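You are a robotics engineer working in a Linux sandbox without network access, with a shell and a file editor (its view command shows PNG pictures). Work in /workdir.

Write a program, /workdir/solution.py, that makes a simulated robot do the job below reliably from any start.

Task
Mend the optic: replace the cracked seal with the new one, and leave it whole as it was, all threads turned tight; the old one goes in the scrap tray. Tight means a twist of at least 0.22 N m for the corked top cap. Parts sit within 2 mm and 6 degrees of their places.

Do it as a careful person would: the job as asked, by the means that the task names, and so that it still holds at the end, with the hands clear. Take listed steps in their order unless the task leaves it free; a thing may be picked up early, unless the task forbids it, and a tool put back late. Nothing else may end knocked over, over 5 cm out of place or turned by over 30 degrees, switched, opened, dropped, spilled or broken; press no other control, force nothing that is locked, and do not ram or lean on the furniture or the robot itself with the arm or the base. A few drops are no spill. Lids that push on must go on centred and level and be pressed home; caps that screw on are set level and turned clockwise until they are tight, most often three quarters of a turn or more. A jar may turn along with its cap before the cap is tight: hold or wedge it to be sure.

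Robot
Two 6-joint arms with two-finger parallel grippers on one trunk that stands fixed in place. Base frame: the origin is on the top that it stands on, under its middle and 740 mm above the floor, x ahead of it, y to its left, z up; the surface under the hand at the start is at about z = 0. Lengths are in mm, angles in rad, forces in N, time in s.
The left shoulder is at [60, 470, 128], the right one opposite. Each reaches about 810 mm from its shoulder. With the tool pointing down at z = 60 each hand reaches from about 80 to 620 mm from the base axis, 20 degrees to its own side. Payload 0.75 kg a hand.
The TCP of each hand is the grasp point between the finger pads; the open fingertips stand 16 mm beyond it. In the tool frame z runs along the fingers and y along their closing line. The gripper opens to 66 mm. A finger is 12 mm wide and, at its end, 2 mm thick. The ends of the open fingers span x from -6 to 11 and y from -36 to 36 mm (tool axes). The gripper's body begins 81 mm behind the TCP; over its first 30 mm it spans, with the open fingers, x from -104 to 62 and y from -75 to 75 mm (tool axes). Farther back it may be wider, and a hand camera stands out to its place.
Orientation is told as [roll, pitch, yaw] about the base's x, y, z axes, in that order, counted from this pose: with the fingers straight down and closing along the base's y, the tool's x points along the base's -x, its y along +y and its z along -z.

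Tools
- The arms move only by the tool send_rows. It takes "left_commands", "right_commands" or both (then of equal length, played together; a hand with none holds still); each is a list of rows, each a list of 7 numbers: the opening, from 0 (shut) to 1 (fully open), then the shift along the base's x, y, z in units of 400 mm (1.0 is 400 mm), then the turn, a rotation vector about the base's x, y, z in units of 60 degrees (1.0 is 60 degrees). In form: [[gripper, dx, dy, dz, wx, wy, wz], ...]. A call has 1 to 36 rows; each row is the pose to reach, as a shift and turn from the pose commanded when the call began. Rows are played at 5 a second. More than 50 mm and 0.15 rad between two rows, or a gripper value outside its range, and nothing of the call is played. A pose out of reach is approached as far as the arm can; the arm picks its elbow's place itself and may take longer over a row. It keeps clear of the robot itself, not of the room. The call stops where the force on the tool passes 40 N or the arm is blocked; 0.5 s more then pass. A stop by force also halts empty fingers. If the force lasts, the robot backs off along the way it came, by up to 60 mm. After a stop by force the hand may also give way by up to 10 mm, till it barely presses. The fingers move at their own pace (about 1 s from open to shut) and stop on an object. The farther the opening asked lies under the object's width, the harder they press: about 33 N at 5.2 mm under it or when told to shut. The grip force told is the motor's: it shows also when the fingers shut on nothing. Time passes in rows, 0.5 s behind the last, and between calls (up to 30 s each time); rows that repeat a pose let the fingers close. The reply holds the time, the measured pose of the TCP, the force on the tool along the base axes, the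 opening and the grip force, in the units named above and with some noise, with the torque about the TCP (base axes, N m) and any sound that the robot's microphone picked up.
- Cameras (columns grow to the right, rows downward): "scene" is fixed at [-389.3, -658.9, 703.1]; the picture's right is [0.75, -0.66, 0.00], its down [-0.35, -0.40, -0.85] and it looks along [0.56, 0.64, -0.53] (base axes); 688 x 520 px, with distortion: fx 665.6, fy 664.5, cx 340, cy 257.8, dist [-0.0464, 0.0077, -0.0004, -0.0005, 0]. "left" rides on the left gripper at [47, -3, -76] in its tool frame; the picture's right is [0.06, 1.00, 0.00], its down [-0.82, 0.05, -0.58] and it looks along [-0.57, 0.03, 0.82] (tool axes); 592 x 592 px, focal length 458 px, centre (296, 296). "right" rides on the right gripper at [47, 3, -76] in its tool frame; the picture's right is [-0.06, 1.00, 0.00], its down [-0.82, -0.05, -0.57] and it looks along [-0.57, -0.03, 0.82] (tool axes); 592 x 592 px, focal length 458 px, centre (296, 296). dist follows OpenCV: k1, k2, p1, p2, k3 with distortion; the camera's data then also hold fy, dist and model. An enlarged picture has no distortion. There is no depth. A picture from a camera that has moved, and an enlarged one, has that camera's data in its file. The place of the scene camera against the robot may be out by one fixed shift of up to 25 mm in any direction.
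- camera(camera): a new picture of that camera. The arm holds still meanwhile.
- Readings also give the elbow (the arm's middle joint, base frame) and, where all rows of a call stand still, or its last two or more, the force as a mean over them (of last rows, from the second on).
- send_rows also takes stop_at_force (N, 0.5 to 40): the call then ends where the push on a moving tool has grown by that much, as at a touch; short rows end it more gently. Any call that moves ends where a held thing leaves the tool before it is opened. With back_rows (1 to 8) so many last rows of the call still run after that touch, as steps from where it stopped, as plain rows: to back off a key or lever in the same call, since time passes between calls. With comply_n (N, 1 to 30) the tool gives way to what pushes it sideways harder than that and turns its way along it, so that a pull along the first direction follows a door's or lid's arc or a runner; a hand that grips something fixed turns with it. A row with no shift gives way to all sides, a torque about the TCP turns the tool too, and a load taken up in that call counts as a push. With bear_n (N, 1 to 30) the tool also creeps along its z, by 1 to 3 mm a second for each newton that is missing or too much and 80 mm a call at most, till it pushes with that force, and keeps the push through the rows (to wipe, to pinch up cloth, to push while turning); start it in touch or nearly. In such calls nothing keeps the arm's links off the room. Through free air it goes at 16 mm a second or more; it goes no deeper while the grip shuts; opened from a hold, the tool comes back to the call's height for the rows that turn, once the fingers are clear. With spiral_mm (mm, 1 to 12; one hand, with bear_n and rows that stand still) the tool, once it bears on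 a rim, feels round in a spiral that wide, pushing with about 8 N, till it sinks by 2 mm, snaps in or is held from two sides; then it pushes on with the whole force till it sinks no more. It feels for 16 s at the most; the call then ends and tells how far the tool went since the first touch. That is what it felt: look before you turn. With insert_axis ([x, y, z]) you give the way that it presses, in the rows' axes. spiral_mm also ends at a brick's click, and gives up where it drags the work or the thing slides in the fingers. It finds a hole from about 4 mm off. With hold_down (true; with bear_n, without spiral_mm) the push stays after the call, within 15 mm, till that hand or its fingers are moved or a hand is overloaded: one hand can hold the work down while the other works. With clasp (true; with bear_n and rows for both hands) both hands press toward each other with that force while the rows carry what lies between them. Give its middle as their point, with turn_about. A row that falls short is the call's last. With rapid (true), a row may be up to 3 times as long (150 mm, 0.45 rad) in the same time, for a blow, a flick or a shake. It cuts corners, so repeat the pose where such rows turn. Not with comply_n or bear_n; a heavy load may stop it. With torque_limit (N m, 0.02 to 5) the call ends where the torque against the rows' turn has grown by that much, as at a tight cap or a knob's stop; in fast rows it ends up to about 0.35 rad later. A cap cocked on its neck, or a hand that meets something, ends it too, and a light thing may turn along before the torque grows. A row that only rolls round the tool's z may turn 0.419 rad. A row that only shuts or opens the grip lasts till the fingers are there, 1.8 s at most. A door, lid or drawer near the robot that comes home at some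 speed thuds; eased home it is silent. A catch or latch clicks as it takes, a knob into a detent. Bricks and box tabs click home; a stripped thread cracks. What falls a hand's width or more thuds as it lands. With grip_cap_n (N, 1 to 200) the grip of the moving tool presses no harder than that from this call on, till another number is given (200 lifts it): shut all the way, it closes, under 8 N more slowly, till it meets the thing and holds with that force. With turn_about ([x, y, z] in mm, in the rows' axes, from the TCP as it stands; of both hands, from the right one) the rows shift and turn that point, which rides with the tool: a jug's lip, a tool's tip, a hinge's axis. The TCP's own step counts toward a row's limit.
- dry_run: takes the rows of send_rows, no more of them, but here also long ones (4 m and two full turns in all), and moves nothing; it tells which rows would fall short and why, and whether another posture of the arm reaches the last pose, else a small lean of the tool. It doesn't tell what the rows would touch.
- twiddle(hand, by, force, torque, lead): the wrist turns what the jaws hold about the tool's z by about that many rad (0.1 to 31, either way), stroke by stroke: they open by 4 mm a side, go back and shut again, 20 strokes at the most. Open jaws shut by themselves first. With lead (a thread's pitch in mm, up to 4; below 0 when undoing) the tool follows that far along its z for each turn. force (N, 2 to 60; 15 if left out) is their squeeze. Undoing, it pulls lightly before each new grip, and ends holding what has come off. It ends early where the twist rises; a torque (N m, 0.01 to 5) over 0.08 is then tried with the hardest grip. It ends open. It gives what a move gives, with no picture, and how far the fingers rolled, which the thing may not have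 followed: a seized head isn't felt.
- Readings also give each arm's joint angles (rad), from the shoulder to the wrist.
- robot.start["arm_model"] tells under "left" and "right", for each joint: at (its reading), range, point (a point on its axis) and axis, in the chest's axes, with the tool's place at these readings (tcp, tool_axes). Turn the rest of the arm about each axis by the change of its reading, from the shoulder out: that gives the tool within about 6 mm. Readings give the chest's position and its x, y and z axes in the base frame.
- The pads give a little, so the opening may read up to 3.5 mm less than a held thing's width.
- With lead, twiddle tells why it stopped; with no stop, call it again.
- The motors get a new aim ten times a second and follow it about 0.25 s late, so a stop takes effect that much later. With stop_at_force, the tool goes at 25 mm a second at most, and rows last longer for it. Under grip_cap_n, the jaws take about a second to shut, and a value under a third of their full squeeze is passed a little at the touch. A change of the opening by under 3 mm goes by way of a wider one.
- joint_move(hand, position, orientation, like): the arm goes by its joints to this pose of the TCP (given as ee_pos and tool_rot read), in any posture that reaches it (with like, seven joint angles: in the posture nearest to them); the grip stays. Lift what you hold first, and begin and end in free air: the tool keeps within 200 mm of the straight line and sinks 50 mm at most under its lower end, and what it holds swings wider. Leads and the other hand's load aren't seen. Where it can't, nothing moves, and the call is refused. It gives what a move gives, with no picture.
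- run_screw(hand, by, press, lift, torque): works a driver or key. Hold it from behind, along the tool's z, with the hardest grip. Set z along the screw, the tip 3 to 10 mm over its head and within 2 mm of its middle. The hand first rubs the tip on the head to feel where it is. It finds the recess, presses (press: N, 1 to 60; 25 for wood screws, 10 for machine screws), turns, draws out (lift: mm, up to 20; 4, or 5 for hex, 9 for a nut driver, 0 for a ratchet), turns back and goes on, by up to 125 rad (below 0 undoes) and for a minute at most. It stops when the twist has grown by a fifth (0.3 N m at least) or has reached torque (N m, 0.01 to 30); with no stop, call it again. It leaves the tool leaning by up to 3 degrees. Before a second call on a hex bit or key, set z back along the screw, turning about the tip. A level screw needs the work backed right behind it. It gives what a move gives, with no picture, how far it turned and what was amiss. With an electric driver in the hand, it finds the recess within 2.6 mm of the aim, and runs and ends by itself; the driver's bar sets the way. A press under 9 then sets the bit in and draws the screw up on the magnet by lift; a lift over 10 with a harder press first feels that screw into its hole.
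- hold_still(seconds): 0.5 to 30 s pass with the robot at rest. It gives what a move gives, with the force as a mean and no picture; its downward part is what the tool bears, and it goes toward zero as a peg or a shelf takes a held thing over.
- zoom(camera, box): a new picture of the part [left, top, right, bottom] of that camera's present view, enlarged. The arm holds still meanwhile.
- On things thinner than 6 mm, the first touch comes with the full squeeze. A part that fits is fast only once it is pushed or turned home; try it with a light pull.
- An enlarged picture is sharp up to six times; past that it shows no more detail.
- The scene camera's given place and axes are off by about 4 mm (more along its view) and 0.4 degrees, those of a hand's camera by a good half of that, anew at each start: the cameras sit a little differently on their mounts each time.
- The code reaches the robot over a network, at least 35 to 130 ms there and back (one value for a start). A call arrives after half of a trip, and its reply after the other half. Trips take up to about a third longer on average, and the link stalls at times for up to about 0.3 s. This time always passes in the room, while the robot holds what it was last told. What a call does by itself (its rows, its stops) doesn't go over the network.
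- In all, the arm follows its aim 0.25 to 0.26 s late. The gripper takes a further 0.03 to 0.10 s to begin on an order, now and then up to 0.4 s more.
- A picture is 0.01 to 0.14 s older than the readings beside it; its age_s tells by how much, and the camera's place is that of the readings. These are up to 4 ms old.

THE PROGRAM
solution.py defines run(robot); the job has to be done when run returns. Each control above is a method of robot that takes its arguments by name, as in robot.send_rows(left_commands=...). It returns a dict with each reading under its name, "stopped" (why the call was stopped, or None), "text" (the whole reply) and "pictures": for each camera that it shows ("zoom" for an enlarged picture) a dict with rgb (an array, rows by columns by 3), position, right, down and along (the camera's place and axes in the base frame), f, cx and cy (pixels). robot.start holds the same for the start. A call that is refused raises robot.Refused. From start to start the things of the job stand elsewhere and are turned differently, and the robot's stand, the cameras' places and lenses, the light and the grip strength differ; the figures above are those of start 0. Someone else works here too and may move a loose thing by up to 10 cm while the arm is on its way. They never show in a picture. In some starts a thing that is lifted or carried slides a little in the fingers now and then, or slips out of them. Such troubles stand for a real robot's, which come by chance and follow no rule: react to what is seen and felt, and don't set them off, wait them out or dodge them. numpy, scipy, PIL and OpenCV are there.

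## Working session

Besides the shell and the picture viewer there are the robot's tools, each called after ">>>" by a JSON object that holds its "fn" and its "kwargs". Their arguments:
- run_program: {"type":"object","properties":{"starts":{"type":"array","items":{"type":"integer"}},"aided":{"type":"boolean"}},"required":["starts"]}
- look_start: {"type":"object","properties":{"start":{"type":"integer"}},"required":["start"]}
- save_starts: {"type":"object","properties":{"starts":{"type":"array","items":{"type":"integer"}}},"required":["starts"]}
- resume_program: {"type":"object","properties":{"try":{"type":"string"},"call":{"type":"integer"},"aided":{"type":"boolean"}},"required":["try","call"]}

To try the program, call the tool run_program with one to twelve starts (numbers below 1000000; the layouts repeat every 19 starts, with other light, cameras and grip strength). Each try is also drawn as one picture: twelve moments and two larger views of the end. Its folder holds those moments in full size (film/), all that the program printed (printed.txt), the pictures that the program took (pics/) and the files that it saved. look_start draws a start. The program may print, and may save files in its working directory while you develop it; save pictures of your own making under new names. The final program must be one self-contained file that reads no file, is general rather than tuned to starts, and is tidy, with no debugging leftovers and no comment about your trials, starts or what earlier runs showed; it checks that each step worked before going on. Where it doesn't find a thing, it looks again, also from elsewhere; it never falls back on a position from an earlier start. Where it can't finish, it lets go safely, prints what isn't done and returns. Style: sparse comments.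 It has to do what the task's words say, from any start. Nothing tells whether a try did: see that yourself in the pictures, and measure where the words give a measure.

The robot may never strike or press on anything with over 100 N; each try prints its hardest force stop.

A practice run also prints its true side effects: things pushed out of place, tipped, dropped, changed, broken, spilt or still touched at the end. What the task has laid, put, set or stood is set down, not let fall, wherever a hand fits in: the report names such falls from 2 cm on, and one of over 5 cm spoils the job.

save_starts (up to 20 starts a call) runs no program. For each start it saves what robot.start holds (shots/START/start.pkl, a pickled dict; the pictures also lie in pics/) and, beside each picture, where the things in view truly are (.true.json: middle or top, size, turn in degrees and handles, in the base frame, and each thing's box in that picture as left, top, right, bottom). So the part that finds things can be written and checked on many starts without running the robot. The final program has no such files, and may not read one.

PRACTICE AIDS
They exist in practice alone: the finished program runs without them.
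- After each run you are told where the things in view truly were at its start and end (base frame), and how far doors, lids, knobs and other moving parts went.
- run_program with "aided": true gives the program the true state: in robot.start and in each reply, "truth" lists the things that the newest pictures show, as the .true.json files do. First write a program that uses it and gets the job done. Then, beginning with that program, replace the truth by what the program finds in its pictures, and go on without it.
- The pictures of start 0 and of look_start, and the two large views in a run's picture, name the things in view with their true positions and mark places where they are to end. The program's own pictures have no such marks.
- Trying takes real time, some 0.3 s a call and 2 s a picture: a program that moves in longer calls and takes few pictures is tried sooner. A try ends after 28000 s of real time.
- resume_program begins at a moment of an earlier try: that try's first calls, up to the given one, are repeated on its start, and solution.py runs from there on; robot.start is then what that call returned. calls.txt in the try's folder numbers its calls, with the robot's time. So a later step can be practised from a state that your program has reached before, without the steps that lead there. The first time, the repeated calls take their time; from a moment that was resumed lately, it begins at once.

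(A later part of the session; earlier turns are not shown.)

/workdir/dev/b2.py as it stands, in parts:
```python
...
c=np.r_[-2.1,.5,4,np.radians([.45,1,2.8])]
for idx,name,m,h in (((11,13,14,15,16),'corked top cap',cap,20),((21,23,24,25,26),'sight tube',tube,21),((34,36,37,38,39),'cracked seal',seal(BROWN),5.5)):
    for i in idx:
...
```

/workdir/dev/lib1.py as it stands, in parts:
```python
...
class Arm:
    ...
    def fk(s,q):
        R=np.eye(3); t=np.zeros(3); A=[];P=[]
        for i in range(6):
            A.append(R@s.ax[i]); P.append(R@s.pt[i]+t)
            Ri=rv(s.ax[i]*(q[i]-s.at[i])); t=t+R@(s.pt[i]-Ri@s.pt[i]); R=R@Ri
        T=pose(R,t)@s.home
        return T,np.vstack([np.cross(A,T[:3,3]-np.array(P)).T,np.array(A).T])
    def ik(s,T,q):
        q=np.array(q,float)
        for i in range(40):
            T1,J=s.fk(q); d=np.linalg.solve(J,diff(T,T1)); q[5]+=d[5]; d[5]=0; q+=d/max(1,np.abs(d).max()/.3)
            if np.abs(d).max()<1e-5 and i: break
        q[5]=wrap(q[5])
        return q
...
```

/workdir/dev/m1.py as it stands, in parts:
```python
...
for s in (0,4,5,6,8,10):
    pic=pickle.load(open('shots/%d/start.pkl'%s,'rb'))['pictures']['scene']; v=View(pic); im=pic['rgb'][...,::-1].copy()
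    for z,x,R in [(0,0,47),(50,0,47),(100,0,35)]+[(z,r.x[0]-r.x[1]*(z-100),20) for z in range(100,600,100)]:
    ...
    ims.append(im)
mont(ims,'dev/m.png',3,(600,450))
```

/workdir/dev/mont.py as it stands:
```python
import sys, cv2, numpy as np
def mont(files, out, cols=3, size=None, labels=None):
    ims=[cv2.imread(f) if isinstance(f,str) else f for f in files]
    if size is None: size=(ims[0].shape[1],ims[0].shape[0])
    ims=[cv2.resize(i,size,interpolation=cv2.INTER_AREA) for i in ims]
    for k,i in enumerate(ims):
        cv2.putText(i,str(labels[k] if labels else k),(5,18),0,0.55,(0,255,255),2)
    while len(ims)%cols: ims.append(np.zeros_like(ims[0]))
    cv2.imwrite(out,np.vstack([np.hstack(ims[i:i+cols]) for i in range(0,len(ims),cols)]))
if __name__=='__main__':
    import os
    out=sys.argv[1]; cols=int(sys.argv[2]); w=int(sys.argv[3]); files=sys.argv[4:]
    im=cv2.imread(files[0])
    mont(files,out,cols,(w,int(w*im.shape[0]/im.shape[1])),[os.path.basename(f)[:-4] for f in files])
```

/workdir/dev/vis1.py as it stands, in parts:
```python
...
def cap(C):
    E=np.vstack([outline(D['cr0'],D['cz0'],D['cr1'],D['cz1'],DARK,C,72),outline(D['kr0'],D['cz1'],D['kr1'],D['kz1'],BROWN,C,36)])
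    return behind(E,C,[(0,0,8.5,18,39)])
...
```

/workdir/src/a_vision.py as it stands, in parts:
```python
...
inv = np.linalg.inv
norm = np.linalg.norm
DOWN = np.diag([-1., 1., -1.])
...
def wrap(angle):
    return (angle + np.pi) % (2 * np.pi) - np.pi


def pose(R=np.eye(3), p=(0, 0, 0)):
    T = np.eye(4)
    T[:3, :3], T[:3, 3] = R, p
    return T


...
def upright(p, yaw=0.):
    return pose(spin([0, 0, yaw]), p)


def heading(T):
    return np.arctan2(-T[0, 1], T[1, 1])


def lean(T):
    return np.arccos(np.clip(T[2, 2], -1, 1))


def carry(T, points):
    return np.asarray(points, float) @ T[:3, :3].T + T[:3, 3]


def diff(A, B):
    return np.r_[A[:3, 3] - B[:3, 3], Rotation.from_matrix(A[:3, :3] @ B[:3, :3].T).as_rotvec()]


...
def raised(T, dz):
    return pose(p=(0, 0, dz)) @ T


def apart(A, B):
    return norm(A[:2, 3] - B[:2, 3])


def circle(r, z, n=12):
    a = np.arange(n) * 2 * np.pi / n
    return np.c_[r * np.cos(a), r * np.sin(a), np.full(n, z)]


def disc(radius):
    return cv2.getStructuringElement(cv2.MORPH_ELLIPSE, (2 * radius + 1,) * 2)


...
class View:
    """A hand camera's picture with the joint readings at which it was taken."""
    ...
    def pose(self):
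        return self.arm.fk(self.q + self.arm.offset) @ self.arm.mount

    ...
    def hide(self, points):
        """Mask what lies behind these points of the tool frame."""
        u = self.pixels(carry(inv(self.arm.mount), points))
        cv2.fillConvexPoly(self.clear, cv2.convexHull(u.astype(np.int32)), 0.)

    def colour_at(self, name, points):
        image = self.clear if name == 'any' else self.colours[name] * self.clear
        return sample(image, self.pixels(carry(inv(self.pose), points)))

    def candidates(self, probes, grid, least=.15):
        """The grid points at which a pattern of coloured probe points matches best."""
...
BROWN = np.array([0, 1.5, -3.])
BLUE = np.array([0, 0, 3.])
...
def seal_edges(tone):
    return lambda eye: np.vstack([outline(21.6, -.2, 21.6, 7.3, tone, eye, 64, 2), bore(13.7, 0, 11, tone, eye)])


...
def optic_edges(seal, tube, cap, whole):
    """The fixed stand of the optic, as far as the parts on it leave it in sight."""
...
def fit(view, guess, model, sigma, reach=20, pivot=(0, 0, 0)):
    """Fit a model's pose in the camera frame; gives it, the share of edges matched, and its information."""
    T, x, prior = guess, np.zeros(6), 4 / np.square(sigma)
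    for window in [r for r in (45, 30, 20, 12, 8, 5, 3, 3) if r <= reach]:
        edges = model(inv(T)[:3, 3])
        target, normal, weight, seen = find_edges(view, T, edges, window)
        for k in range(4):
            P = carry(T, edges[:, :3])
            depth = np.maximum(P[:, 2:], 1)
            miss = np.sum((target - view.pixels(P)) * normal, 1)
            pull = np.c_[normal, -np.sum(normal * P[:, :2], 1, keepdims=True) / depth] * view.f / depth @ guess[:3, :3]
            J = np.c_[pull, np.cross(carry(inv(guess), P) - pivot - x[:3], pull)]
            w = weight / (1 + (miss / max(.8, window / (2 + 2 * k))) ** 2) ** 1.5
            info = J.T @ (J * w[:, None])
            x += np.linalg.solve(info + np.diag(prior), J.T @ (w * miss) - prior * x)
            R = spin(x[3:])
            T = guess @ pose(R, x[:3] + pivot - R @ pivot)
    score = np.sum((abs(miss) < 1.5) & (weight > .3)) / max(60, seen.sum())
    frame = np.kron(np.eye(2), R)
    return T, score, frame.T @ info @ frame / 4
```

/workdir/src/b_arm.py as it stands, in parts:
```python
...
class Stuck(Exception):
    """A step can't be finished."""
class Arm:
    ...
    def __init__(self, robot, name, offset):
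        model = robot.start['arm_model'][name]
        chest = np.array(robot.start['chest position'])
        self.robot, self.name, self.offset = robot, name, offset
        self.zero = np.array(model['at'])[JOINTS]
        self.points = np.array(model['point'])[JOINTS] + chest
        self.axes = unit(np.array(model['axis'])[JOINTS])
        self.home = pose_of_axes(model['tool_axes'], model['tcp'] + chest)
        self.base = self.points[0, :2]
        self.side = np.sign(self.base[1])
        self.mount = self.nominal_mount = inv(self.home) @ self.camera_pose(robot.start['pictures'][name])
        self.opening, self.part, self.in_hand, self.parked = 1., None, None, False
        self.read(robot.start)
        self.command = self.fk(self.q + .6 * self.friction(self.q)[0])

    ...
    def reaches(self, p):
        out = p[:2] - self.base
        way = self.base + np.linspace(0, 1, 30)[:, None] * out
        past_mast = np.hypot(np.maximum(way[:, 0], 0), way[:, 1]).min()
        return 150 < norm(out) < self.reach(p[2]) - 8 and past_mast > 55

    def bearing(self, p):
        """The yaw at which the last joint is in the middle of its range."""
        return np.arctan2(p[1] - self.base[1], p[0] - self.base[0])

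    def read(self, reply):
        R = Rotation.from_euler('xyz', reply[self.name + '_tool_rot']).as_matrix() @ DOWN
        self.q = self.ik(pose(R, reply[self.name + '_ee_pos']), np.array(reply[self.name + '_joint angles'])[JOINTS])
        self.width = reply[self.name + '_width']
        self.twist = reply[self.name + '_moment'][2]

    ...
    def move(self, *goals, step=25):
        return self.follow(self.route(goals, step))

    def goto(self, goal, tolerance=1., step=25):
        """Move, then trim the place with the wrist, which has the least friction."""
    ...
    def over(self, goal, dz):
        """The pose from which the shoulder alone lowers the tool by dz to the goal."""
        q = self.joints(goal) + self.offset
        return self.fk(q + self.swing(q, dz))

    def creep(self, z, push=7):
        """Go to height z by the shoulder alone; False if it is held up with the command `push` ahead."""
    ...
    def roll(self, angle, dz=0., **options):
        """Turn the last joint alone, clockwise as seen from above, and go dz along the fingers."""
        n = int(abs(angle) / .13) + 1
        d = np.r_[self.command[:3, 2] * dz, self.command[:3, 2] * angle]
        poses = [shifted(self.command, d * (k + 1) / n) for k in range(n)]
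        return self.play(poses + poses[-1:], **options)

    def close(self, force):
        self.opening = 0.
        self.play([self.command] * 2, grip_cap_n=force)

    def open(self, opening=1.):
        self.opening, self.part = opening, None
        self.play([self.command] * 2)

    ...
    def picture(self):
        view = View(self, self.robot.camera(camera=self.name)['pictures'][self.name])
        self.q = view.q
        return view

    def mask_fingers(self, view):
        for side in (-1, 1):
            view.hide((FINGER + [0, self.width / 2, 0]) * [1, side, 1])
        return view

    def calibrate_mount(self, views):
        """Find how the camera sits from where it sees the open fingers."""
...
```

```bash
cd /workdir; python - <<'E'
s=open('src/a_vision.py').read()
s=s.replace("""    frame = np.kron(np.eye(2), R)
    return T, score, frame.T @ info @ frame / 4
""","""    J = np.c_[pull @ R, np.cross(edges[:, :3], pull @ R)]
    return T, score, J.T @ (J * w[:, None]) / 4
""").replace("""            info = J.T @ (J * w[:, None])
            x += np.linalg.solve(info + np.diag(prior), J.T @ (w * miss) - prior * x)
""","""            x += np.linalg.solve(J.T @ (J * w[:, None]) + np.diag(prior), J.T @ (w * miss) - prior * x)
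""")
open('src/a_vision.py','w').write(s)
E
cat > src/c_job.py <<'E'
# The things, and what the robot knows of them

STEM_TOP = 131
PITCH = 1.3
TURNS = 3.2
TIGHT = .5
CELL = 4
TABLE = np.stack(np.meshgrid(np.arange(-260., 540, CELL), np.arange(-480., 480, CELL), [0.]), -1)[:, :, 0]
MAST = [(0, 0, 50, 55), (0, 0, 40, 105)] + [(24 - .32 * z, 0, 24, z + 30) for z in range(110, 560, 30)]
HAND = np.array([(x, y * side, z) for side in (-1, 1) for x, y, z in (
    (4, 10, 16), (4, 36, 16), (4, 46, -10), (4, 58, -35), (18, 75, -81), (-18, 75, -81), (20, 45, -81),
    (-20, 45, -81), (-45, 22, -81), (-75, 22, -81), (-104, 14, -81), (62, 14, -70), (38, 20, -70))])
OPTIC_PROBES = [('brown', np.vstack([circle(5, 150, 4), circle(4, 158, 3)]), 1), ('dark', circle(17, 130, 8), 1),
                ('pale', circle(36, 6, 8), .8), ('table', circle(92, 0, 16), 1)]


class Thing:
    def __init__(self, name, edges, probes, radius, height, yaws=(0.,)):
        self.name, self.edges, self.probes, self.yaws = name, edges, probes, yaws
        self.radius, self.height = radius, height
        self.pose = None


class Part(Thing):
    """`seat` is its height on the optic, `lead` how far above that it first meets it, `hold` its place in the hand."""

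    def __init__(self, name, edges, probes, radius, height, seat, lead, hold, squeeze):
        super().__init__(name, edges, probes + [('table', circle(34, 0), .6)], radius, height)
        self.seat, self.lead, self.hold, self.squeeze = seat, lead, pose(DOWN, hold), squeeze
        self.hull = np.vstack([circle(radius + 1.5, -1), circle(radius + 1.5, height + 1)])


def seal(name, tone, colour):
    return Part(name, seal_edges(tone), [(colour, circle(17.5, 7), 1)], 21.6, 11, 70, 9, (4, 0, 17.3), 20)


class Scene:
    def __init__(self, robot):
        self.belief = np.zeros(15)  # joint offsets left and right; x, y and yaw of the optic
        self.doubt = np.diag(np.square([.04] * 12 + [100, 100, 1]))
        self.arms = [Arm(robot, 'left', self.belief[:6]), Arm(robot, 'right', self.belief[6:12])]
        self.cap = Part('cap', cap_edges, [('brown', circle(4, 36, 5), 1), ('dark', circle(18, 12), 1)],
                        22.6, 39.2, 120, 11, (1.2, 0, 19.5), 25)
        self.tube = Part('tube', tube_edges, [('glass', np.vstack([circle(18, z, 8) for z in (8, 22, 38)]), 1)],
                         20.1, 42, 78, 3, (4, 0, 28), 22)
        self.old, self.new = seal('cracked seal', BROWN, 'brown'), seal('new seal', BLUE, 'blue')
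        self.tray = Thing('scrap tray', tray_edges, [('red', np.vstack([circle(r, 14, 8) for r in (20, 42)]), 1)],
                          80, 28, np.arange(8) * np.pi / 8)
        self.parts = [self.cap, self.tube, self.old, self.new]
        self.stack = [self.old, self.tube, self.cap]
        self.whole = True
        self.walls, self.open_table = np.zeros((0, 4)), None

    @property
    def optic(self):
        return upright([*self.belief[12:14], 0], self.belief[14])

    def stand_edges(self):
        return optic_edges(self.old in self.stack or self.new in self.stack, self.tube in self.stack,
                           self.cap in self.stack, self.whole)

    def learn(self, view, seen, info, resting=None):
        """Kalman update from a fit of the optic, or of a loose thing that rests level at a known height."""
        arm = view.arm
        own = slice(0, 6) if arm is self.arms[0] else slice(6, 12)
        told = [0, 1, 2, 3, 4, 5] if resting is None else [2, 3, 4]
        near = resting is None and norm(seen[:3, 3]) < 330

        def miss(x):
            thing = upright([x[12], x[13], 0], x[14]) if resting is None else resting
            return diff(inv(arm.fk(view.q + x[own]) @ arm.mount @ seen) @ thing, np.eye(4))[told]

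        noise = inv(info + np.diag([1e-4] * 3 + [1] * 3))[np.ix_(told, told)]
        x = self.belief
        for _ in range(3):
            now = miss(x)
            J = np.transpose([(miss(x + d) - now) / 1e-5 for d in np.eye(15) * 1e-5])
            spread = inv(J @ self.doubt @ J.T + noise + J[:, own] @ J[:, own].T * (.001 if near else .006) ** 2)
            surprise = now + J @ (self.belief - x)
            gain = self.doubt @ J.T @ spread
            x = self.belief - gain @ surprise
        if surprise @ spread @ surprise > 80:
            return False
        self.belief[:] = x
        self.doubt -= gain @ J @ self.doubt
        self.doubt[own, own] += np.eye(6) * .0005 ** 2
        return True

    def gauge(self, view):
        guess, edges = inv(view.pose) @ self.optic, self.stand_edges()
        best = fit(view, guess, edges, [4, 4, 4, .015, .015, .015], 12, (0, 0, 60))
        if best[1] < .7:
            wide = fit(view, guess, edges, [15, 15, 15, .06, .06, .06], 45, (0, 0, 60))
            best = max(best, wide, key=lambda result: result[1])
        return best[1] > .5 and self.learn(view, best[0], best[2])

    def look(self, arm):
        """Take a picture, and measure the held part and the optic in it."""
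        view = arm.mask_fingers(arm.picture())
        if arm.part:
            seen, score, _ = fit(view, inv(arm.mount) @ arm.in_hand, arm.part.edges,
                                 [2, .5, 3, .005, .04, .001], 20, (0, 0, arm.part.hold[2, 3] - 12))
            if score > .5:
                arm.in_hand = arm.mount @ seen
            view.hide(carry(arm.in_hand, arm.part.hull))
        if self.open_table is not None and apart(arm.pose, self.optic) < 40:
            self.gauge(view)
        return view

    def match(self, view, thing, guess, sigma, reach):
        seen, score, info = fit(view, inv(view.pose) @ guess, thing.edges, sigma, reach)
        return score, seen, info

    def find(self, views, thing):
        """Look for a loose thing on the table, first where it was; True if its pose is now known."""
        sigma = [12, 12, 6, .03, .03, .3 if len(thing.yaws) > 1 else .001]

        def best_of(guesses):
            return max(((*self.match(view, thing, guess, sigma, 30), view) for view, guess in guesses),
                       key=lambda result: result[0], default=(0,))

        best = best_of((view, thing.pose) for view in views if thing.pose is not None)
        if best[0] < .7:
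            anew = best_of((view, upright(p, yaw)) for view in views for p in view.candidates(thing.probes, TABLE)
                           if self.may_lie_at(p) for yaw in thing.yaws)
            best = max(best, anew, key=lambda result: result[0])
        if best[0] < .5:
            return False
        _, seen, info, view = best
        found = view.pose @ seen
        self.learn(view, seen, info, upright([*found[:2, 3], self.ground(found, thing)], heading(found)))
        thing.pose = upright((view.pose @ seen)[:3, 3], heading(found))
        return True

    def may_lie_at(self, p):
        clear_of_walls = np.all(norm(self.walls[:, :2] - p[:2], axis=1) > 15)
        return clear_of_walls and norm(p - self.optic[:3, 3]) > 30

    def ground(self, T, thing):
        if thing is not self.tray and self.in_tray(T):
            return 4.
        x, y, _ = carry(inv(self.optic), T[:3, 3])
        return 6. * (abs(x - 10) < 50 and abs(y) < 55)

    def in_tray(self, T):
        return self.tray.pose is not None and np.all(abs(carry(inv(self.tray.pose), T[:3, 3])[:2]) < [50, 30])

    def find_optic(self, views):
        fits = []
        for view in views:
            tries = [fit(view, inv(view.pose) @ upright(p, yaw), self.stand_edges(), [20, 20, 20, .08, .08, .3], 20,
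                         (0, 0, 100))
                     for p in view.candidates(OPTIC_PROBES, TABLE, .1)[:1] for yaw in np.arange(16) * np.pi / 8]
            fits += [(view, *max(tries, key=lambda result: result[1]))] if tries else []
        fits = sorted((f for f in fits if f[2] > .6), key=lambda f: -f[2])
        if not fits:
            return False
        first = fits[0][0].pose @ fits[0][1]
        self.belief[12:] = *first[:2, 3], heading(first)
        for view, seen, _, info in fits:
            if abs(wrap(heading(view.pose @ seen) - self.belief[14])) < .3:
                self.learn(view, seen, info)
        for part in self.stack:
            part.pose = raised(self.optic, part.seat)
        return True

    def map_table(self, views):
        """Find the bare table, and take wide stretches of anything else for walls, such as the leaflet."""
        bare = np.max([view.colour_at('table', TABLE) for view in views], 0) > .5
        pale = np.max([view.colour_at('pale', TABLE) for view in views], 0) > .5
        self.open_table = cv2.distanceTransform(cv2.medianBlur(np.uint8(bare & ~pale), 5), cv2.DIST_L2, 5) * CELL
        other = (pale | ~bare) & (norm(TABLE - self.optic[:3, 3], axis=-1) > 85) & (norm(TABLE, axis=-1) > 85)
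        other = cv2.morphologyEx(cv2.medianBlur(np.uint8(other), 7), cv2.MORPH_OPEN, disc(16))
        depth = (cv2.distanceTransform(other, cv2.DIST_L2, 5) * CELL)[::4, ::4]
        wall = (depth > 8) & (depth < 120)
        self.walls = np.c_[TABLE[::4, ::4][wall][:, :2], np.full(wall.sum(), 8), np.minimum(3 * depth[wall], 270)]

    def obstacles(self, skip):
        """Upright cylinders: x, y, radius and top."""
        found = MAST + [(*arm.base, 100, 130) for arm in self.arms]
        if 'optic' not in skip:
            stand = [(0, 23, 135), (0, 12, 165 if self.cap in self.stack else 0), (32, 24, 62)]
            found += [(*carry(self.optic, [x, 0, 0])[:2], r, top) for x, r, top in stand]
        held = [arm.part for arm in self.arms]
        found += [(*thing.pose[:2, 3], thing.radius, thing.height) for thing in self.parts + [self.tray]
                  if thing.pose is not None and thing not in self.stack + held + list(skip)]
        return np.vstack([found, self.walls])

    def gaps(self, arm, hands, skip=()):
        """The gaps, sideways and upward, between the points of each hand pose and each obstacle."""
        points = np.vstack([HAND, carry(arm.in_hand, circle(22, 0, 8))]) if arm.part else HAND
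        P = np.array([carry(hand, points) for hand in hands])[:, :, None]
        C = self.obstacles(skip)
        C = C[norm(C[:, None, :2] - np.array(hands)[:, :2, 3], axis=-1).min(1) < C[:, 2] + 170]
        return np.hypot(P[..., 0] - C[:, 0], P[..., 1] - C[:, 1]) - C[:, 2], P[..., 2] - C[:, 3]

    def room(self, arm, hands, skip=()):
        return np.maximum(*self.gaps(arm, hands, skip)).min((1, 2), initial=60)

    def best_yaw(self, arm, p, hold, skip):
        """The yaw, and the room, with which a hand works best on a part at p."""
        twists = np.linspace(-2.8, 2.8, 29)
        yaws = arm.bearing(p) + twists
        room = self.room(arm, [upright(p, yaw) @ inv(hold) for yaw in yaws], skip)
        best = np.argmax(np.minimum(room, 40) - 4 * abs(twists - self.twist(arm, arm.pose)))
        return yaws[best], room[best]

    @staticmethod
    def twist(arm, hand):
        return wrap(heading(hand) - arm.bearing(hand[:3, 3]))

    def free_spot(self, arm, users, avoid=()):
        """A place on the bare table, near the hand and within reach of all the users."""
        spots, width = TABLE[::3, ::3].reshape(-1, 3), self.open_table[::3, ::3].ravel()
        cost = norm(spots[:, :2] - arm.pose[:2, 3], axis=1) + 3 * np.maximum(0, 60 - width)
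        for x, y, r, top in self.obstacles(())[:-len(self.walls) or None]:
            cost += 5 * np.maximum(0, r + (110 if top > 90 else 70) - np.hypot(spots[:, 0] - x, spots[:, 1] - y))
        for p in avoid:
            cost += 1e3 * (norm(spots - p, axis=1) < 70)
        choices = [k for k in np.argsort(cost) if width[k] > 28][:400]
        choices = [k for k in choices if all(user.reaches(spots[k] + [0, 0, 150]) for user in users)][:25]
        if not choices:
            raise Stuck('there is no free place on the table')
        rooms = [self.best_yaw(arm, spots[k], arm.in_hand, ())[1] for k in choices]
        return spots[choices[np.argmin(cost[choices] - 8 * np.minimum(rooms, 30))]]


# The work

class Job(Scene):
    def travel(self, arm, goal):
        """Go to the goal, no higher than the things on the way demand, and round the mast if need be."""
        for other in self.arms:
            if other is not arm and not other.parked:
                self.park(other)
        start = arm.pose
        a, b = (np.r_[T[:3, 3], self.twist(arm, T)] for T in (start, goal))
        hub = np.array([170, (a[1] + b[1]) / 2, (a[2] + b[2]) / 2])
        plans = []
        for corners in ([a, b], [a, np.r_[hub, a[3]], np.r_[hub, b[3]], b]):
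            way = np.vstack([np.linspace(c, d, 2 + int(max(norm(d[:3] - c[:3]) / 20, abs(d[3] - c[3]) / .11)))
                             for c, d in zip(corners, corners[1:])])
            hands = [upright(w[:3], arm.bearing(w) + w[3]) @ pose(DOWN) for w in way]
            side, up = self.gaps(arm, hands)
            z = way[:, 2] + np.where(side < 14, 14 - up, 0).max((1, 2), initial=0)
            z = np.max([z, np.r_[z[0], z[:-1]], np.r_[z[1:], z[-1]]], 0)
            z = np.minimum(np.maximum.accumulate(z), np.maximum.accumulate(z[::-1])[::-1]).clip(None, 335)
            plans.append((z.max() + 2 * len(way), [raised(hand, h - hand[2, 3]) for hand, h in zip(hands, z)]))
        hands = min(plans, key=lambda plan: plan[0])[1]
        if hands[0][2, 3] > start[2, 3] + 8:
            arm.move(raised(start, hands[0][2, 3] - start[2, 3]))
        if not arm.move(*hands[1:], goal):
            raise Stuck('the way of the %s arm is blocked' % arm.name)

    def park(self, arm, turn=0., x=170, y=330):
        goal = upright([x, y * arm.side, 330], (turn - 1.65) * arm.side) @ pose(DOWN)
        if arm.pose[2, 3] > 290:
            arm.move(raised(arm.pose, 335 - arm.pose[2, 3]), goal)
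        else:
            self.travel(arm, goal)
        arm.parked = y > 300

    def lookouts(self):
        """Pictures of the table from both sides, and then from other places."""
        for x, y, turns in ((170, 330, (0, -.5, .5)), (210, 200, (-.9, -.2, .5)), (90, 270, (.9, .2, -.5))):
            views = []
            for arm in self.arms:
                for other in self.arms:
                    if not other.parked:
                        self.park(other)
                for turn in turns:
                    self.park(arm, turn, x, y)
                    views.append(arm.mask_fingers(arm.picture()))
            yield views

    def survey(self):
        views, located = [], False
        for batch in self.lookouts():
            if not views:
                for arm in self.arms:
                    arm.calibrate_mount([View(arm, arm.robot.start['pictures'][arm.name])])
            views += batch
            located = located or self.find_optic(batch)
            if located:
                self.map_table(views)
                if all([thing.pose is not None or self.find(views, thing) for thing in (self.tray, self.new)]):
                    return
        raise Stuck('the optic, the tray or the new seal is not to be found')

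    def search(self, thing):
        if not any(self.find(views, thing) for views in self.lookouts()):
            raise Stuck('the %s is not to be found' % thing.name)

    def sight(self, arm, part):
        """Measure a part from above it."""
        view = self.look(arm)
        if part not in self.stack:
            return self.find([view], part)
        seat = raised(self.optic, part.seat)
        score, seen, _ = self.match(view, part, seat, [2, 2, 4, .05, .05, .001], 20)
        part.pose = view.pose @ seen if score > .45 else seat
        return score > .45

    def hand_for(self, *places):
        able = [arm for arm in self.arms if all(arm.reaches(p) for p in places)]
        return min(able, key=lambda arm: max(norm(p[:2] - arm.base) for p in places), default=None)

    def hover(self, T):
        """Where the tool waits over a place."""
        if apart(T, self.optic) > 25:
            return np.r_[T[:2, 3], 85]
        return np.r_[T[:2, 3], 190 if self.cap in self.stack else 165]

    def take(self, arm, part):
        """Grasp a part and lift it clear; False if that has to be tried anew."""
        mounted, was = part in self.stack, part.pose
        if mounted and part is self.cap:
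            yaw = self.stroke(arm)[0]
        else:
            yaw = self.best_yaw(arm, was[:3, 3], part.hold, ['optic' if mounted else part, self.tray])[0]

        def grasp(z=None):
            hand = upright(part.pose[:3, 3], yaw) @ inv(part.hold)
            return hand if z is None else raised(hand, z - hand[2, 3])

        high = self.hover(was)[2]
        self.travel(arm, grasp(high))
        if not self.sight(arm, part) and not mounted:
            self.search(part)
            return False
        if apart(was, part.pose) > 25:
            return False
        arm.goto(grasp(high - 10), 3)
        arm.goto(arm.over(grasp(), 12), 3, 12)
        was = part.pose
        if not self.sight(arm, part) and not mounted or apart(was, part.pose) > 8:
            arm.move(raised(arm.pose, high - arm.pose[2, 3]))
            return False
        if mounted and part is self.cap:
            self.unscrew(arm)
        else:
            arm.goto(arm.over(grasp(), 9), .8)
            arm.creep(grasp()[2, 3], 4)
            arm.close(part.squeeze)
        if abs(arm.width - 2 * part.radius + 2) > 5:
            arm.open()
            arm.move(raised(arm.pose, high - arm.pose[2, 3]))
            return False
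        seen = inv(arm.pose) @ part.pose
        arm.part, arm.in_hand = part, pose(DOWN, seen[:3, 3] * [1, 0, 1])
        if mounted:
            self.stack.remove(part)
        arm.creep(arm.pose[2, 3] + part.lead + 3, 12)
        arm.move(raised(arm.pose, (STEM_TOP + 14 if mounted else 25) - (arm.pose @ arm.in_hand)[2, 3]), step=10)
        self.look(arm)
        return True

    def lay(self, arm, p, skip=()):
        """Set the held part down at p; False if something lies there."""
        part = arm.part
        yaw = self.best_yaw(arm, p, arm.in_hand, skip)[0]
        self.travel(arm, raised(upright(p, yaw) @ inv(arm.in_hand), 40 if skip else 25))
        self.look(arm)
        hand = upright(p, yaw) @ inv(arm.in_hand)
        arm.goto(arm.over(hand, 12), 3, 8)
        arm.creep(hand[2, 3] - 15, 4)
        rest = arm.pose @ arm.in_hand
        if rest[2, 3] > p[2] + 8:
            arm.move(raised(arm.pose, 30))
            return False
        part.pose = upright(rest[:3, 3], yaw)
        arm.open(.85)
        arm.move(raised(arm.pose, self.hover(rest)[2] - arm.pose[2, 3]), step=15)
        arm.open()
        return True

    def lay_aside(self, arm, users=None):
        tried = []
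        while len(tried) < 4:
            tried.append(self.free_spot(arm, users or [arm], tried))
            part = arm.part
            if self.lay(arm, tried[-1]):
                return self.sight(arm, part)
        raise Stuck('the %s can not be set down' % arm.part.name)

    def scrap(self, arm):
        part = arm.part
        yaw = self.best_yaw(arm, self.tray.pose[:3, 3], arm.in_hand, [self.tray])[0]
        self.travel(arm, raised(upright(self.tray.pose[:3, 3], yaw) @ inv(arm.in_hand), 130))
        seen = self.find([self.look(arm)], self.tray)
        p = np.r_[self.tray.pose[:2, 3], 4]
        if seen and arm.reaches(self.hover(self.tray.pose)) and self.lay(arm, p, [self.tray]):
            if not self.sight(arm, part):
                self.search(part)
            return self.in_tray(part.pose)
        self.lay_aside(arm)
        self.search(self.tray)
        return False

    def seat(self, arm, yaw, height):
        """Lower the held part over the stem till it rests at this height; False if it won't."""
        part = arm.part

        def hand():
            return upright([*self.optic[:2, 3], height], yaw) @ inv(arm.in_hand)

        self.travel(arm, raised(hand(), STEM_TOP + 14 - height))
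        self.look(arm)
        arm.goto(raised(hand(), STEM_TOP + 10 - height), 1.5)
        gap = part.seat + part.lead + 6 - height
        arm.goto(arm.over(hand(), gap), 2, 8)
        for miss in ([0, 0], [0, 0], [1.5, 0], [-.8, 1.3], [-.8, -1.3]):
            self.look(arm)
            if lean(pose(DOWN) @ arm.in_hand) > (.07 if part is self.cap else .2):
                break
            arm.goto(pose(p=[*miss, 0]) @ arm.over(hand(), gap), .5)
            arm.creep(hand()[2, 3] - 8, 5)
            if arm.pose[2, 3] < hand()[2, 3] + 2.5:
                return True
            arm.creep(hand()[2, 3] + gap, 12)
        arm.move(raised(arm.pose, STEM_TOP + 14 - (arm.pose @ arm.in_hand)[2, 3]), step=10)
        return False

    def is_seated(self, arm, part):
        arm.move(raised(arm.pose, 30), step=10)
        seen = self.sight(arm, part)
        off = part.pose[:3, 3] - self.optic[:3, 3] - [0, 0, part.seat]
        return not seen or norm(off[:2]) < 1.3 and abs(off[2]) < 1.8 and lean(part.pose) < .06

    def fit_on(self, arm):
        part = arm.part
        yaw = self.best_yaw(arm, raised(self.optic, part.seat)[:3, 3], arm.in_hand, ['optic'])[0]
        if not self.seat(arm, yaw, part.seat):
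            self.lay_aside(arm)
            return False
        arm.open()
        self.stack.append(part)
        return self.is_seated(arm, part)

    def stroke(self, arm):
        """The two yaws between which the hand has room to turn the cap."""
        p = raised(self.optic, self.cap.seat)[:3, 3]
        yaws = arm.bearing(p) + np.linspace(-2.8, 2.8, 57)
        room = self.room(arm, [upright(p, yaw) @ inv(self.cap.hold) for yaw in yaws], ['optic'])
        for span in (36, 30, 24, 18, 12, 8):
            least = np.array([room[k:k + span + 1].min() for k in range(57 - span)])
            first = np.argmax(np.minimum(least, 40) - .05 * abs(np.arange(57 - span) - 28 + span / 2))
            if least[first] > 22:
                break
        return yaws[first], yaws[first + span]

    def grip_cap(self, arm, yaw, height):
        hand = upright([*self.optic[:2, 3], height], yaw) @ inv(self.cap.hold)
        if abs(arm.pose[2, 3] - hand[2, 3]) > 2:
            arm.goto(arm.over(hand, 7), .8)
            arm.creep(hand[2, 3], 4)
        arm.goto(raised(hand, arm.pose[2, 3] - hand[2, 3]), .8)
        arm.close(self.cap.squeeze)

    def unscrew(self, arm):
        """Undo the cap stroke by stroke, till it follows a light pull."""
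        first, last = self.stroke(arm)
        height = self.cap.pose[2, 3]
        self.whole = False
        for _ in range(int(7 * 2 * np.pi / (last - first))):
            self.grip_cap(arm, first, height)
            rise = PITCH * (last - first) / (2 * np.pi)
            arm.roll(first - last, -rise)
            height = min(height + rise, self.cap.seat + PITCH * TURNS)
            self.cap.pose = raised(self.optic, height)
            z = arm.pose[2, 3]
            if arm.creep(z + 6, 5):
                self.cap.pose = raised(self.cap.pose, arm.pose[2, 3] - z)
                return
            arm.open()
            arm.roll(last - first)
        raise Stuck('the cap does not come off')

    def screw_on(self, arm):
        first, last = self.stroke(arm)
        height = self.cap.seat + PITCH * TURNS
        if not self.seat(arm, last, height):
            self.lay_aside(arm)
            return False
        arm.part = None
        self.stack.append(self.cap)
        for _ in range(int(6 * 2 * np.pi / (last - first))):
            start = arm.q[5]
            free = arm.roll(last - first, PITCH * (last - first) / (2 * np.pi), torque_limit=.3)
            turned = abs(arm.q[5] - start)
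            height = max(height - PITCH * turned / (2 * np.pi), self.cap.seat)
            tight = (not free or arm.twist > .25) and self.tighten(arm)
            turned = abs(arm.q[5] - start)
            arm.open()
            if tight:
                return self.is_seated(arm, self.cap)
            arm.roll(-turned)
            self.grip_cap(arm, last, height)
        arm.open()
        self.is_seated(arm, self.cap)
        return False

    def tighten(self, arm):
        """Turn on in small steps till the twist is well over what is asked."""
        arm.close(33)
        for _ in range(8):
            if arm.twist > TIGHT:
                return True
            if abs(arm.q[5]) > 2.97:
                break
            arm.roll(np.clip((TIGHT + .08 - arm.twist) / 2, .04, .12))
        return False

    def recover(self, arm):
        """Find a part that has slipped out of the hand."""
        part, lost = arm.part, arm.pose
        arm.open()
        part.pose = upright([*lost[:2, 3], 0])
        if apart(lost, self.optic) < 12:
            self.stack.append(part)
            arm.move(raised(lost, self.hover(lost)[2] - lost[2, 3]), step=10)
            if self.sight(arm, part):
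                return
            self.stack.remove(part)
        self.search(part)

    def bring(self, part, deliver, target=None):
        """Take a part and deliver it, by way of the table if no one hand reaches both places."""
        for _ in range(8):
            source = self.hover(part.pose)
            goal = source if target is None else self.hover(target())
            arm = self.hand_for(source, goal) or self.hand_for(source)
            if arm is None:
                raise Stuck('the %s is out of reach' % part.name)
            try:
                if not self.take(arm, part):
                    continue
                if not arm.reaches(goal):
                    self.lay_aside(arm, self.arms)
                elif deliver(arm):
                    return
            except Slipped:
                self.recover(arm)
        raise Stuck('the %s does not go where it should' % part.name)

    def steps(self):
        def optic():
            return self.optic

        return [('find the things', self.survey),
                ('take the cap off', lambda: self.bring(self.cap, self.lay_aside)),
                ('take the tube off', lambda: self.bring(self.tube, self.lay_aside)),
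                ('scrap the cracked seal', lambda: self.bring(self.old, self.scrap, lambda: self.tray.pose)),
                ('fit the new seal', lambda: self.bring(self.new, self.fit_on, optic)),
                ('fit the tube', lambda: self.bring(self.tube, self.fit_on, optic)),
                ('screw the cap tight', lambda: self.bring(self.cap, self.screw_on, optic))]

    def withdraw(self):
        """Set down what is still held and take the hands away."""
        for arm in sorted(self.arms, key=lambda arm: arm.parked):
            for action in (lambda: arm.part and self.lay_aside(arm), arm.open, lambda: arm.parked or self.park(arm)):
                try:
                    action()
                except (Stuck, Slipped, arm.robot.Refused):
                    pass


def run(robot):
    job = Job(robot)
    steps = job.steps()
    try:
        while steps:
            steps[0][1]()
            steps.pop(0)
        print('The optic is mended.')
    except (Stuck, Slipped, robot.Refused) as trouble:
        print('Stopped: %s. Not done: %s.' % (trouble, ', '.join(name for name, _ in steps)))
    job.withdraw()
E
cat > dev/t1.py <<'E'
import pickle,sys,time; sys.path.insert(0,'dev')
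for f in ('a_vision','b_arm','c_job'): exec(open('src/%s.py'%f).read())
from mont import mont
np.set_printoptions(precision=1,suppress=True,linewidth=170)
class RB: pass
ims=[]
for s in map(int,sys.argv[1:]):
    r=RB(); r.start=pickle.load(open('shots/%d/start.pkl'%s,'rb')); am,log=pickle.load(open('runs/021_start%d/log.pkl'%s,'rb'))
    t0=time.time(); j=Job(r); views=[]
    for a in j.arms: a.calibrate_mount([View(a,r.start['pictures'][a.name])])
    for i in (0,1,2,4,5,6):
        l=log[i]; a=j.arms[l['arm']=='right']; a.q=l['q']; views.append(a.mask_fingers(View(a,l['pic'])))
    ok=j.find_optic(views); j.map_table(views); f=[j.find(views,t) for t in (j.tray,j.new)]
    T={t['name']:np.array(t['centre']) for l in log for t in l['truth'] if 'centre' in t}
    print(s,ok,f,'optic',j.belief[12:14]-T['sight tube'][:2],np.degrees(j.belief[14]).round(1),'tray',j.tray.pose[:3,3]-T['scrap tray']*[1,1,0],'seal',j.new.pose[:3,3]-T['seal']*[1,1,0],'dq',np.degrees(j.belief[:12]),'%.1fs'%(time.time()-t0))
    im=np.zeros(TABLE.shape,np.uint8); im[...,1]=np.clip(j.open_table*3+60*(j.open_table>0),0,255); im=cv2.resize(im,None,fx=2,fy=2)
    px=lambda p:(int((p[0]+260)/2),int((p[1]+480)/2))
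    for c in j.obstacles(()): cv2.circle(im,px(c),int(c[2]/2),(255-min(255,int(c[3])),0,min(255,int(c[3])+60)),1)
    y=[t['yaw'] for l in log for t in l['truth'] if t['name']=='leaflet']
    if y: cv2.polylines(im,[np.int32([px(p) for p in carry(upright(T['leaflet'],np.radians(y[0])),[[210,96,0],[210,-96,0],[-210,-96,0],[-210,96,0]])])],1,(255,255,255))
    for a in j.arms:
        if a.reaches(j.hover(j.optic)):
            a.q=a.ik(upright(j.hover(j.optic),a.bearing(j.optic[:3,3]))@pose(DOWN),a.q); a.part=j.cap; a.in_hand=j.cap.hold
            p=j.free_spot(a,[a]); cv2.circle(im,px(p),10,(0,255,255),2); print('   ',a.name,p,np.degrees(j.stroke(a))); a.part=None
    ims.append(im[::-1].copy())
mont(ims,'dev/m.png',6,(320,384))
E
python dev/t1.py 0 1 2 3 4 5 6 7 8 9 10 11
```

```text
0 True [True, True] optic [1.7 3.1] -0.6 tray [ 3.2  0.9 -5. ] seal [-1.9 -6.1 -1. ] dq [-2.3 -1.1  0.6 -0.  -0.1 -0.2  0.1 -1.7  1.1  1.8 -1.9 -0.8] 18.8s
    left [232.  84.   0.] [-184.    22.3]
    right [  76. -228.    0.] [-23.8 182.4]
1 True [True, True] optic [-10.2  -2.6] -0.4 tray [-6.7 -2.  -4.5] seal [-11.  -13.5  -0.4] dq [ 0.9  0.1 -0.9 -2.2  2.9 -1.3 -0.4 -1.2  1.3  4.3  1.6 -1. ] 16.3s
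    left [256. 108.   0.] [-183.5   22.7]
2 True [True, True] optic [-4.7 -5.4] 0.5 tray [-3.  -5.8 -4.9] seal [ -3.  -16.2  -1.5] dq [-0.  -1.   0.4  1.5  0.1 -2.3 -0.4 -2.3  1.7 -1.2 -1.5 -0.5] 18.5s
    left [208.  84.   0.] [-184.8   21.4]
    right [  40. -144.    0.] [-23.2 183.1]
3 True [True, True] optic [ 1.3 -2.2] 179.5 tray [-2.1  5.5  4. ] seal [ 2.6 -1.3 -1.8] dq [ 0.5 -1.3  0.6  1.  -2.2 -2.1  0.4 -1.1  1.5 -5.1  0.3 -1.2] 20.3s
    left [280. -24.   0.] [-180.    26.3]
    right [280. -24.   0.] [-24.4 181.9]
4 True [True, True] optic [-9.5  6.6] 0.1 tray [-7.6  9.1 -2.9] seal [-11.4  -0.9  -0.8] dq [-0.4 -1.7  1.   0.4  0.3 -0.6  1.8 -1.4  1.1 -1.1 -0.4 -3. ] 20.3s
    left [160.  96.   0.] [-168.    38.3]
    right [  40. -156.    0.] [-62.4 143.8]
5 True [True, True] optic [-0.8 -0.6] 0.5 tray [-1.  -0.7 -5.6] seal [-1.2  3.  -3.8] dq [ 1.1 -0.4 -0.7 -2.2 -0.7 -0.7 -2.3 -0.9  1.   2.4 -0.5  0.9] 15.7s
    left [ 40. 156.   0.] [-182.2   24.1]
6 True [True, True] optic [-0.7  7.2] 0.3 tray [-1.2 10.3 -4.3] seal [ 1.  -4.5 -0.7] dq [-1.4 -2.   2.  -3.4  0.2 -0.3  0.3 -1.2  0.3  2.9 -2.3 -1.2] 20.7s
    left [244.  72.   0.] [-184.2   22.1]
    right [  52. -144.    0.] [-23.4 182.9]
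7 True [True, True] optic [0.8 0.4] -180.6 tray [ 6.2 13.6  7.8] seal [ 1.6 -2.6 -2.6] dq [-0.  -0.  -0.3  1.9 -0.8 -0.1 -1.2 -0.1 -0.3 -2.   2.4  0.8] 18.6s
    left [ 52. 216.   0.] [ 0.1 45.9]
8 True [True, True] optic [-12.2   5.9] -0.9 tray [-8.6 10.8 -2.7] seal [-18.3   4.2  -2.3] dq [-1.  -1.7  0.8 -1.1  1.2  0.  -1.8 -2.1  1.2  4.2  3.1  0.9] 29.9s
    left [196.  96.   0.] [-168.3   38. ]
    right [ 184. -180.    0.] [-62.1 144.2]
9 True [True, True] optic [ 3.4 -0.5] -180.3 tray [ 0.6 -3.  -5.7] seal [ 4.6 -2.8 -1.4] dq [ 0.4 -1.1  0.8 -1.8 -1.6 -1.2 -0.1 -1.7  1.6 -2.1 -1.1 -0.1] 30.1s
    left [280. -24.   0.] [-179.6   26.6]
    right [280. -24.   0.] [-24.6 181.7]
10 True [True, True] optic [-1.   4.3] -1.4 tray [ 1.9  9.5 -1.8] seal [-3.1  4.  -0.6] dq [-2.2 -0.3  0.1  3.6 -0.9  0.8 -0.4 -0.8  0.6  0.2  1.2  0.2] 26.1s
    left [256.  36.   0.] [-184.3   22. ]
    right [256.  36.   0.] [-23.4 182.8]
11 True [True, True] optic [-4.   1.6] -0.1 tray [-5.7  4.6 -2.1] seal [-3.1 -0.8 -2.2] dq [-1.5 -1.9  1.3  4.   1.2 -1.   0.7 -1.   0.3  0.4  0.2 -0.4] 29.3s
    right [  52. -192.    0.] [-24.4 181.9]
```

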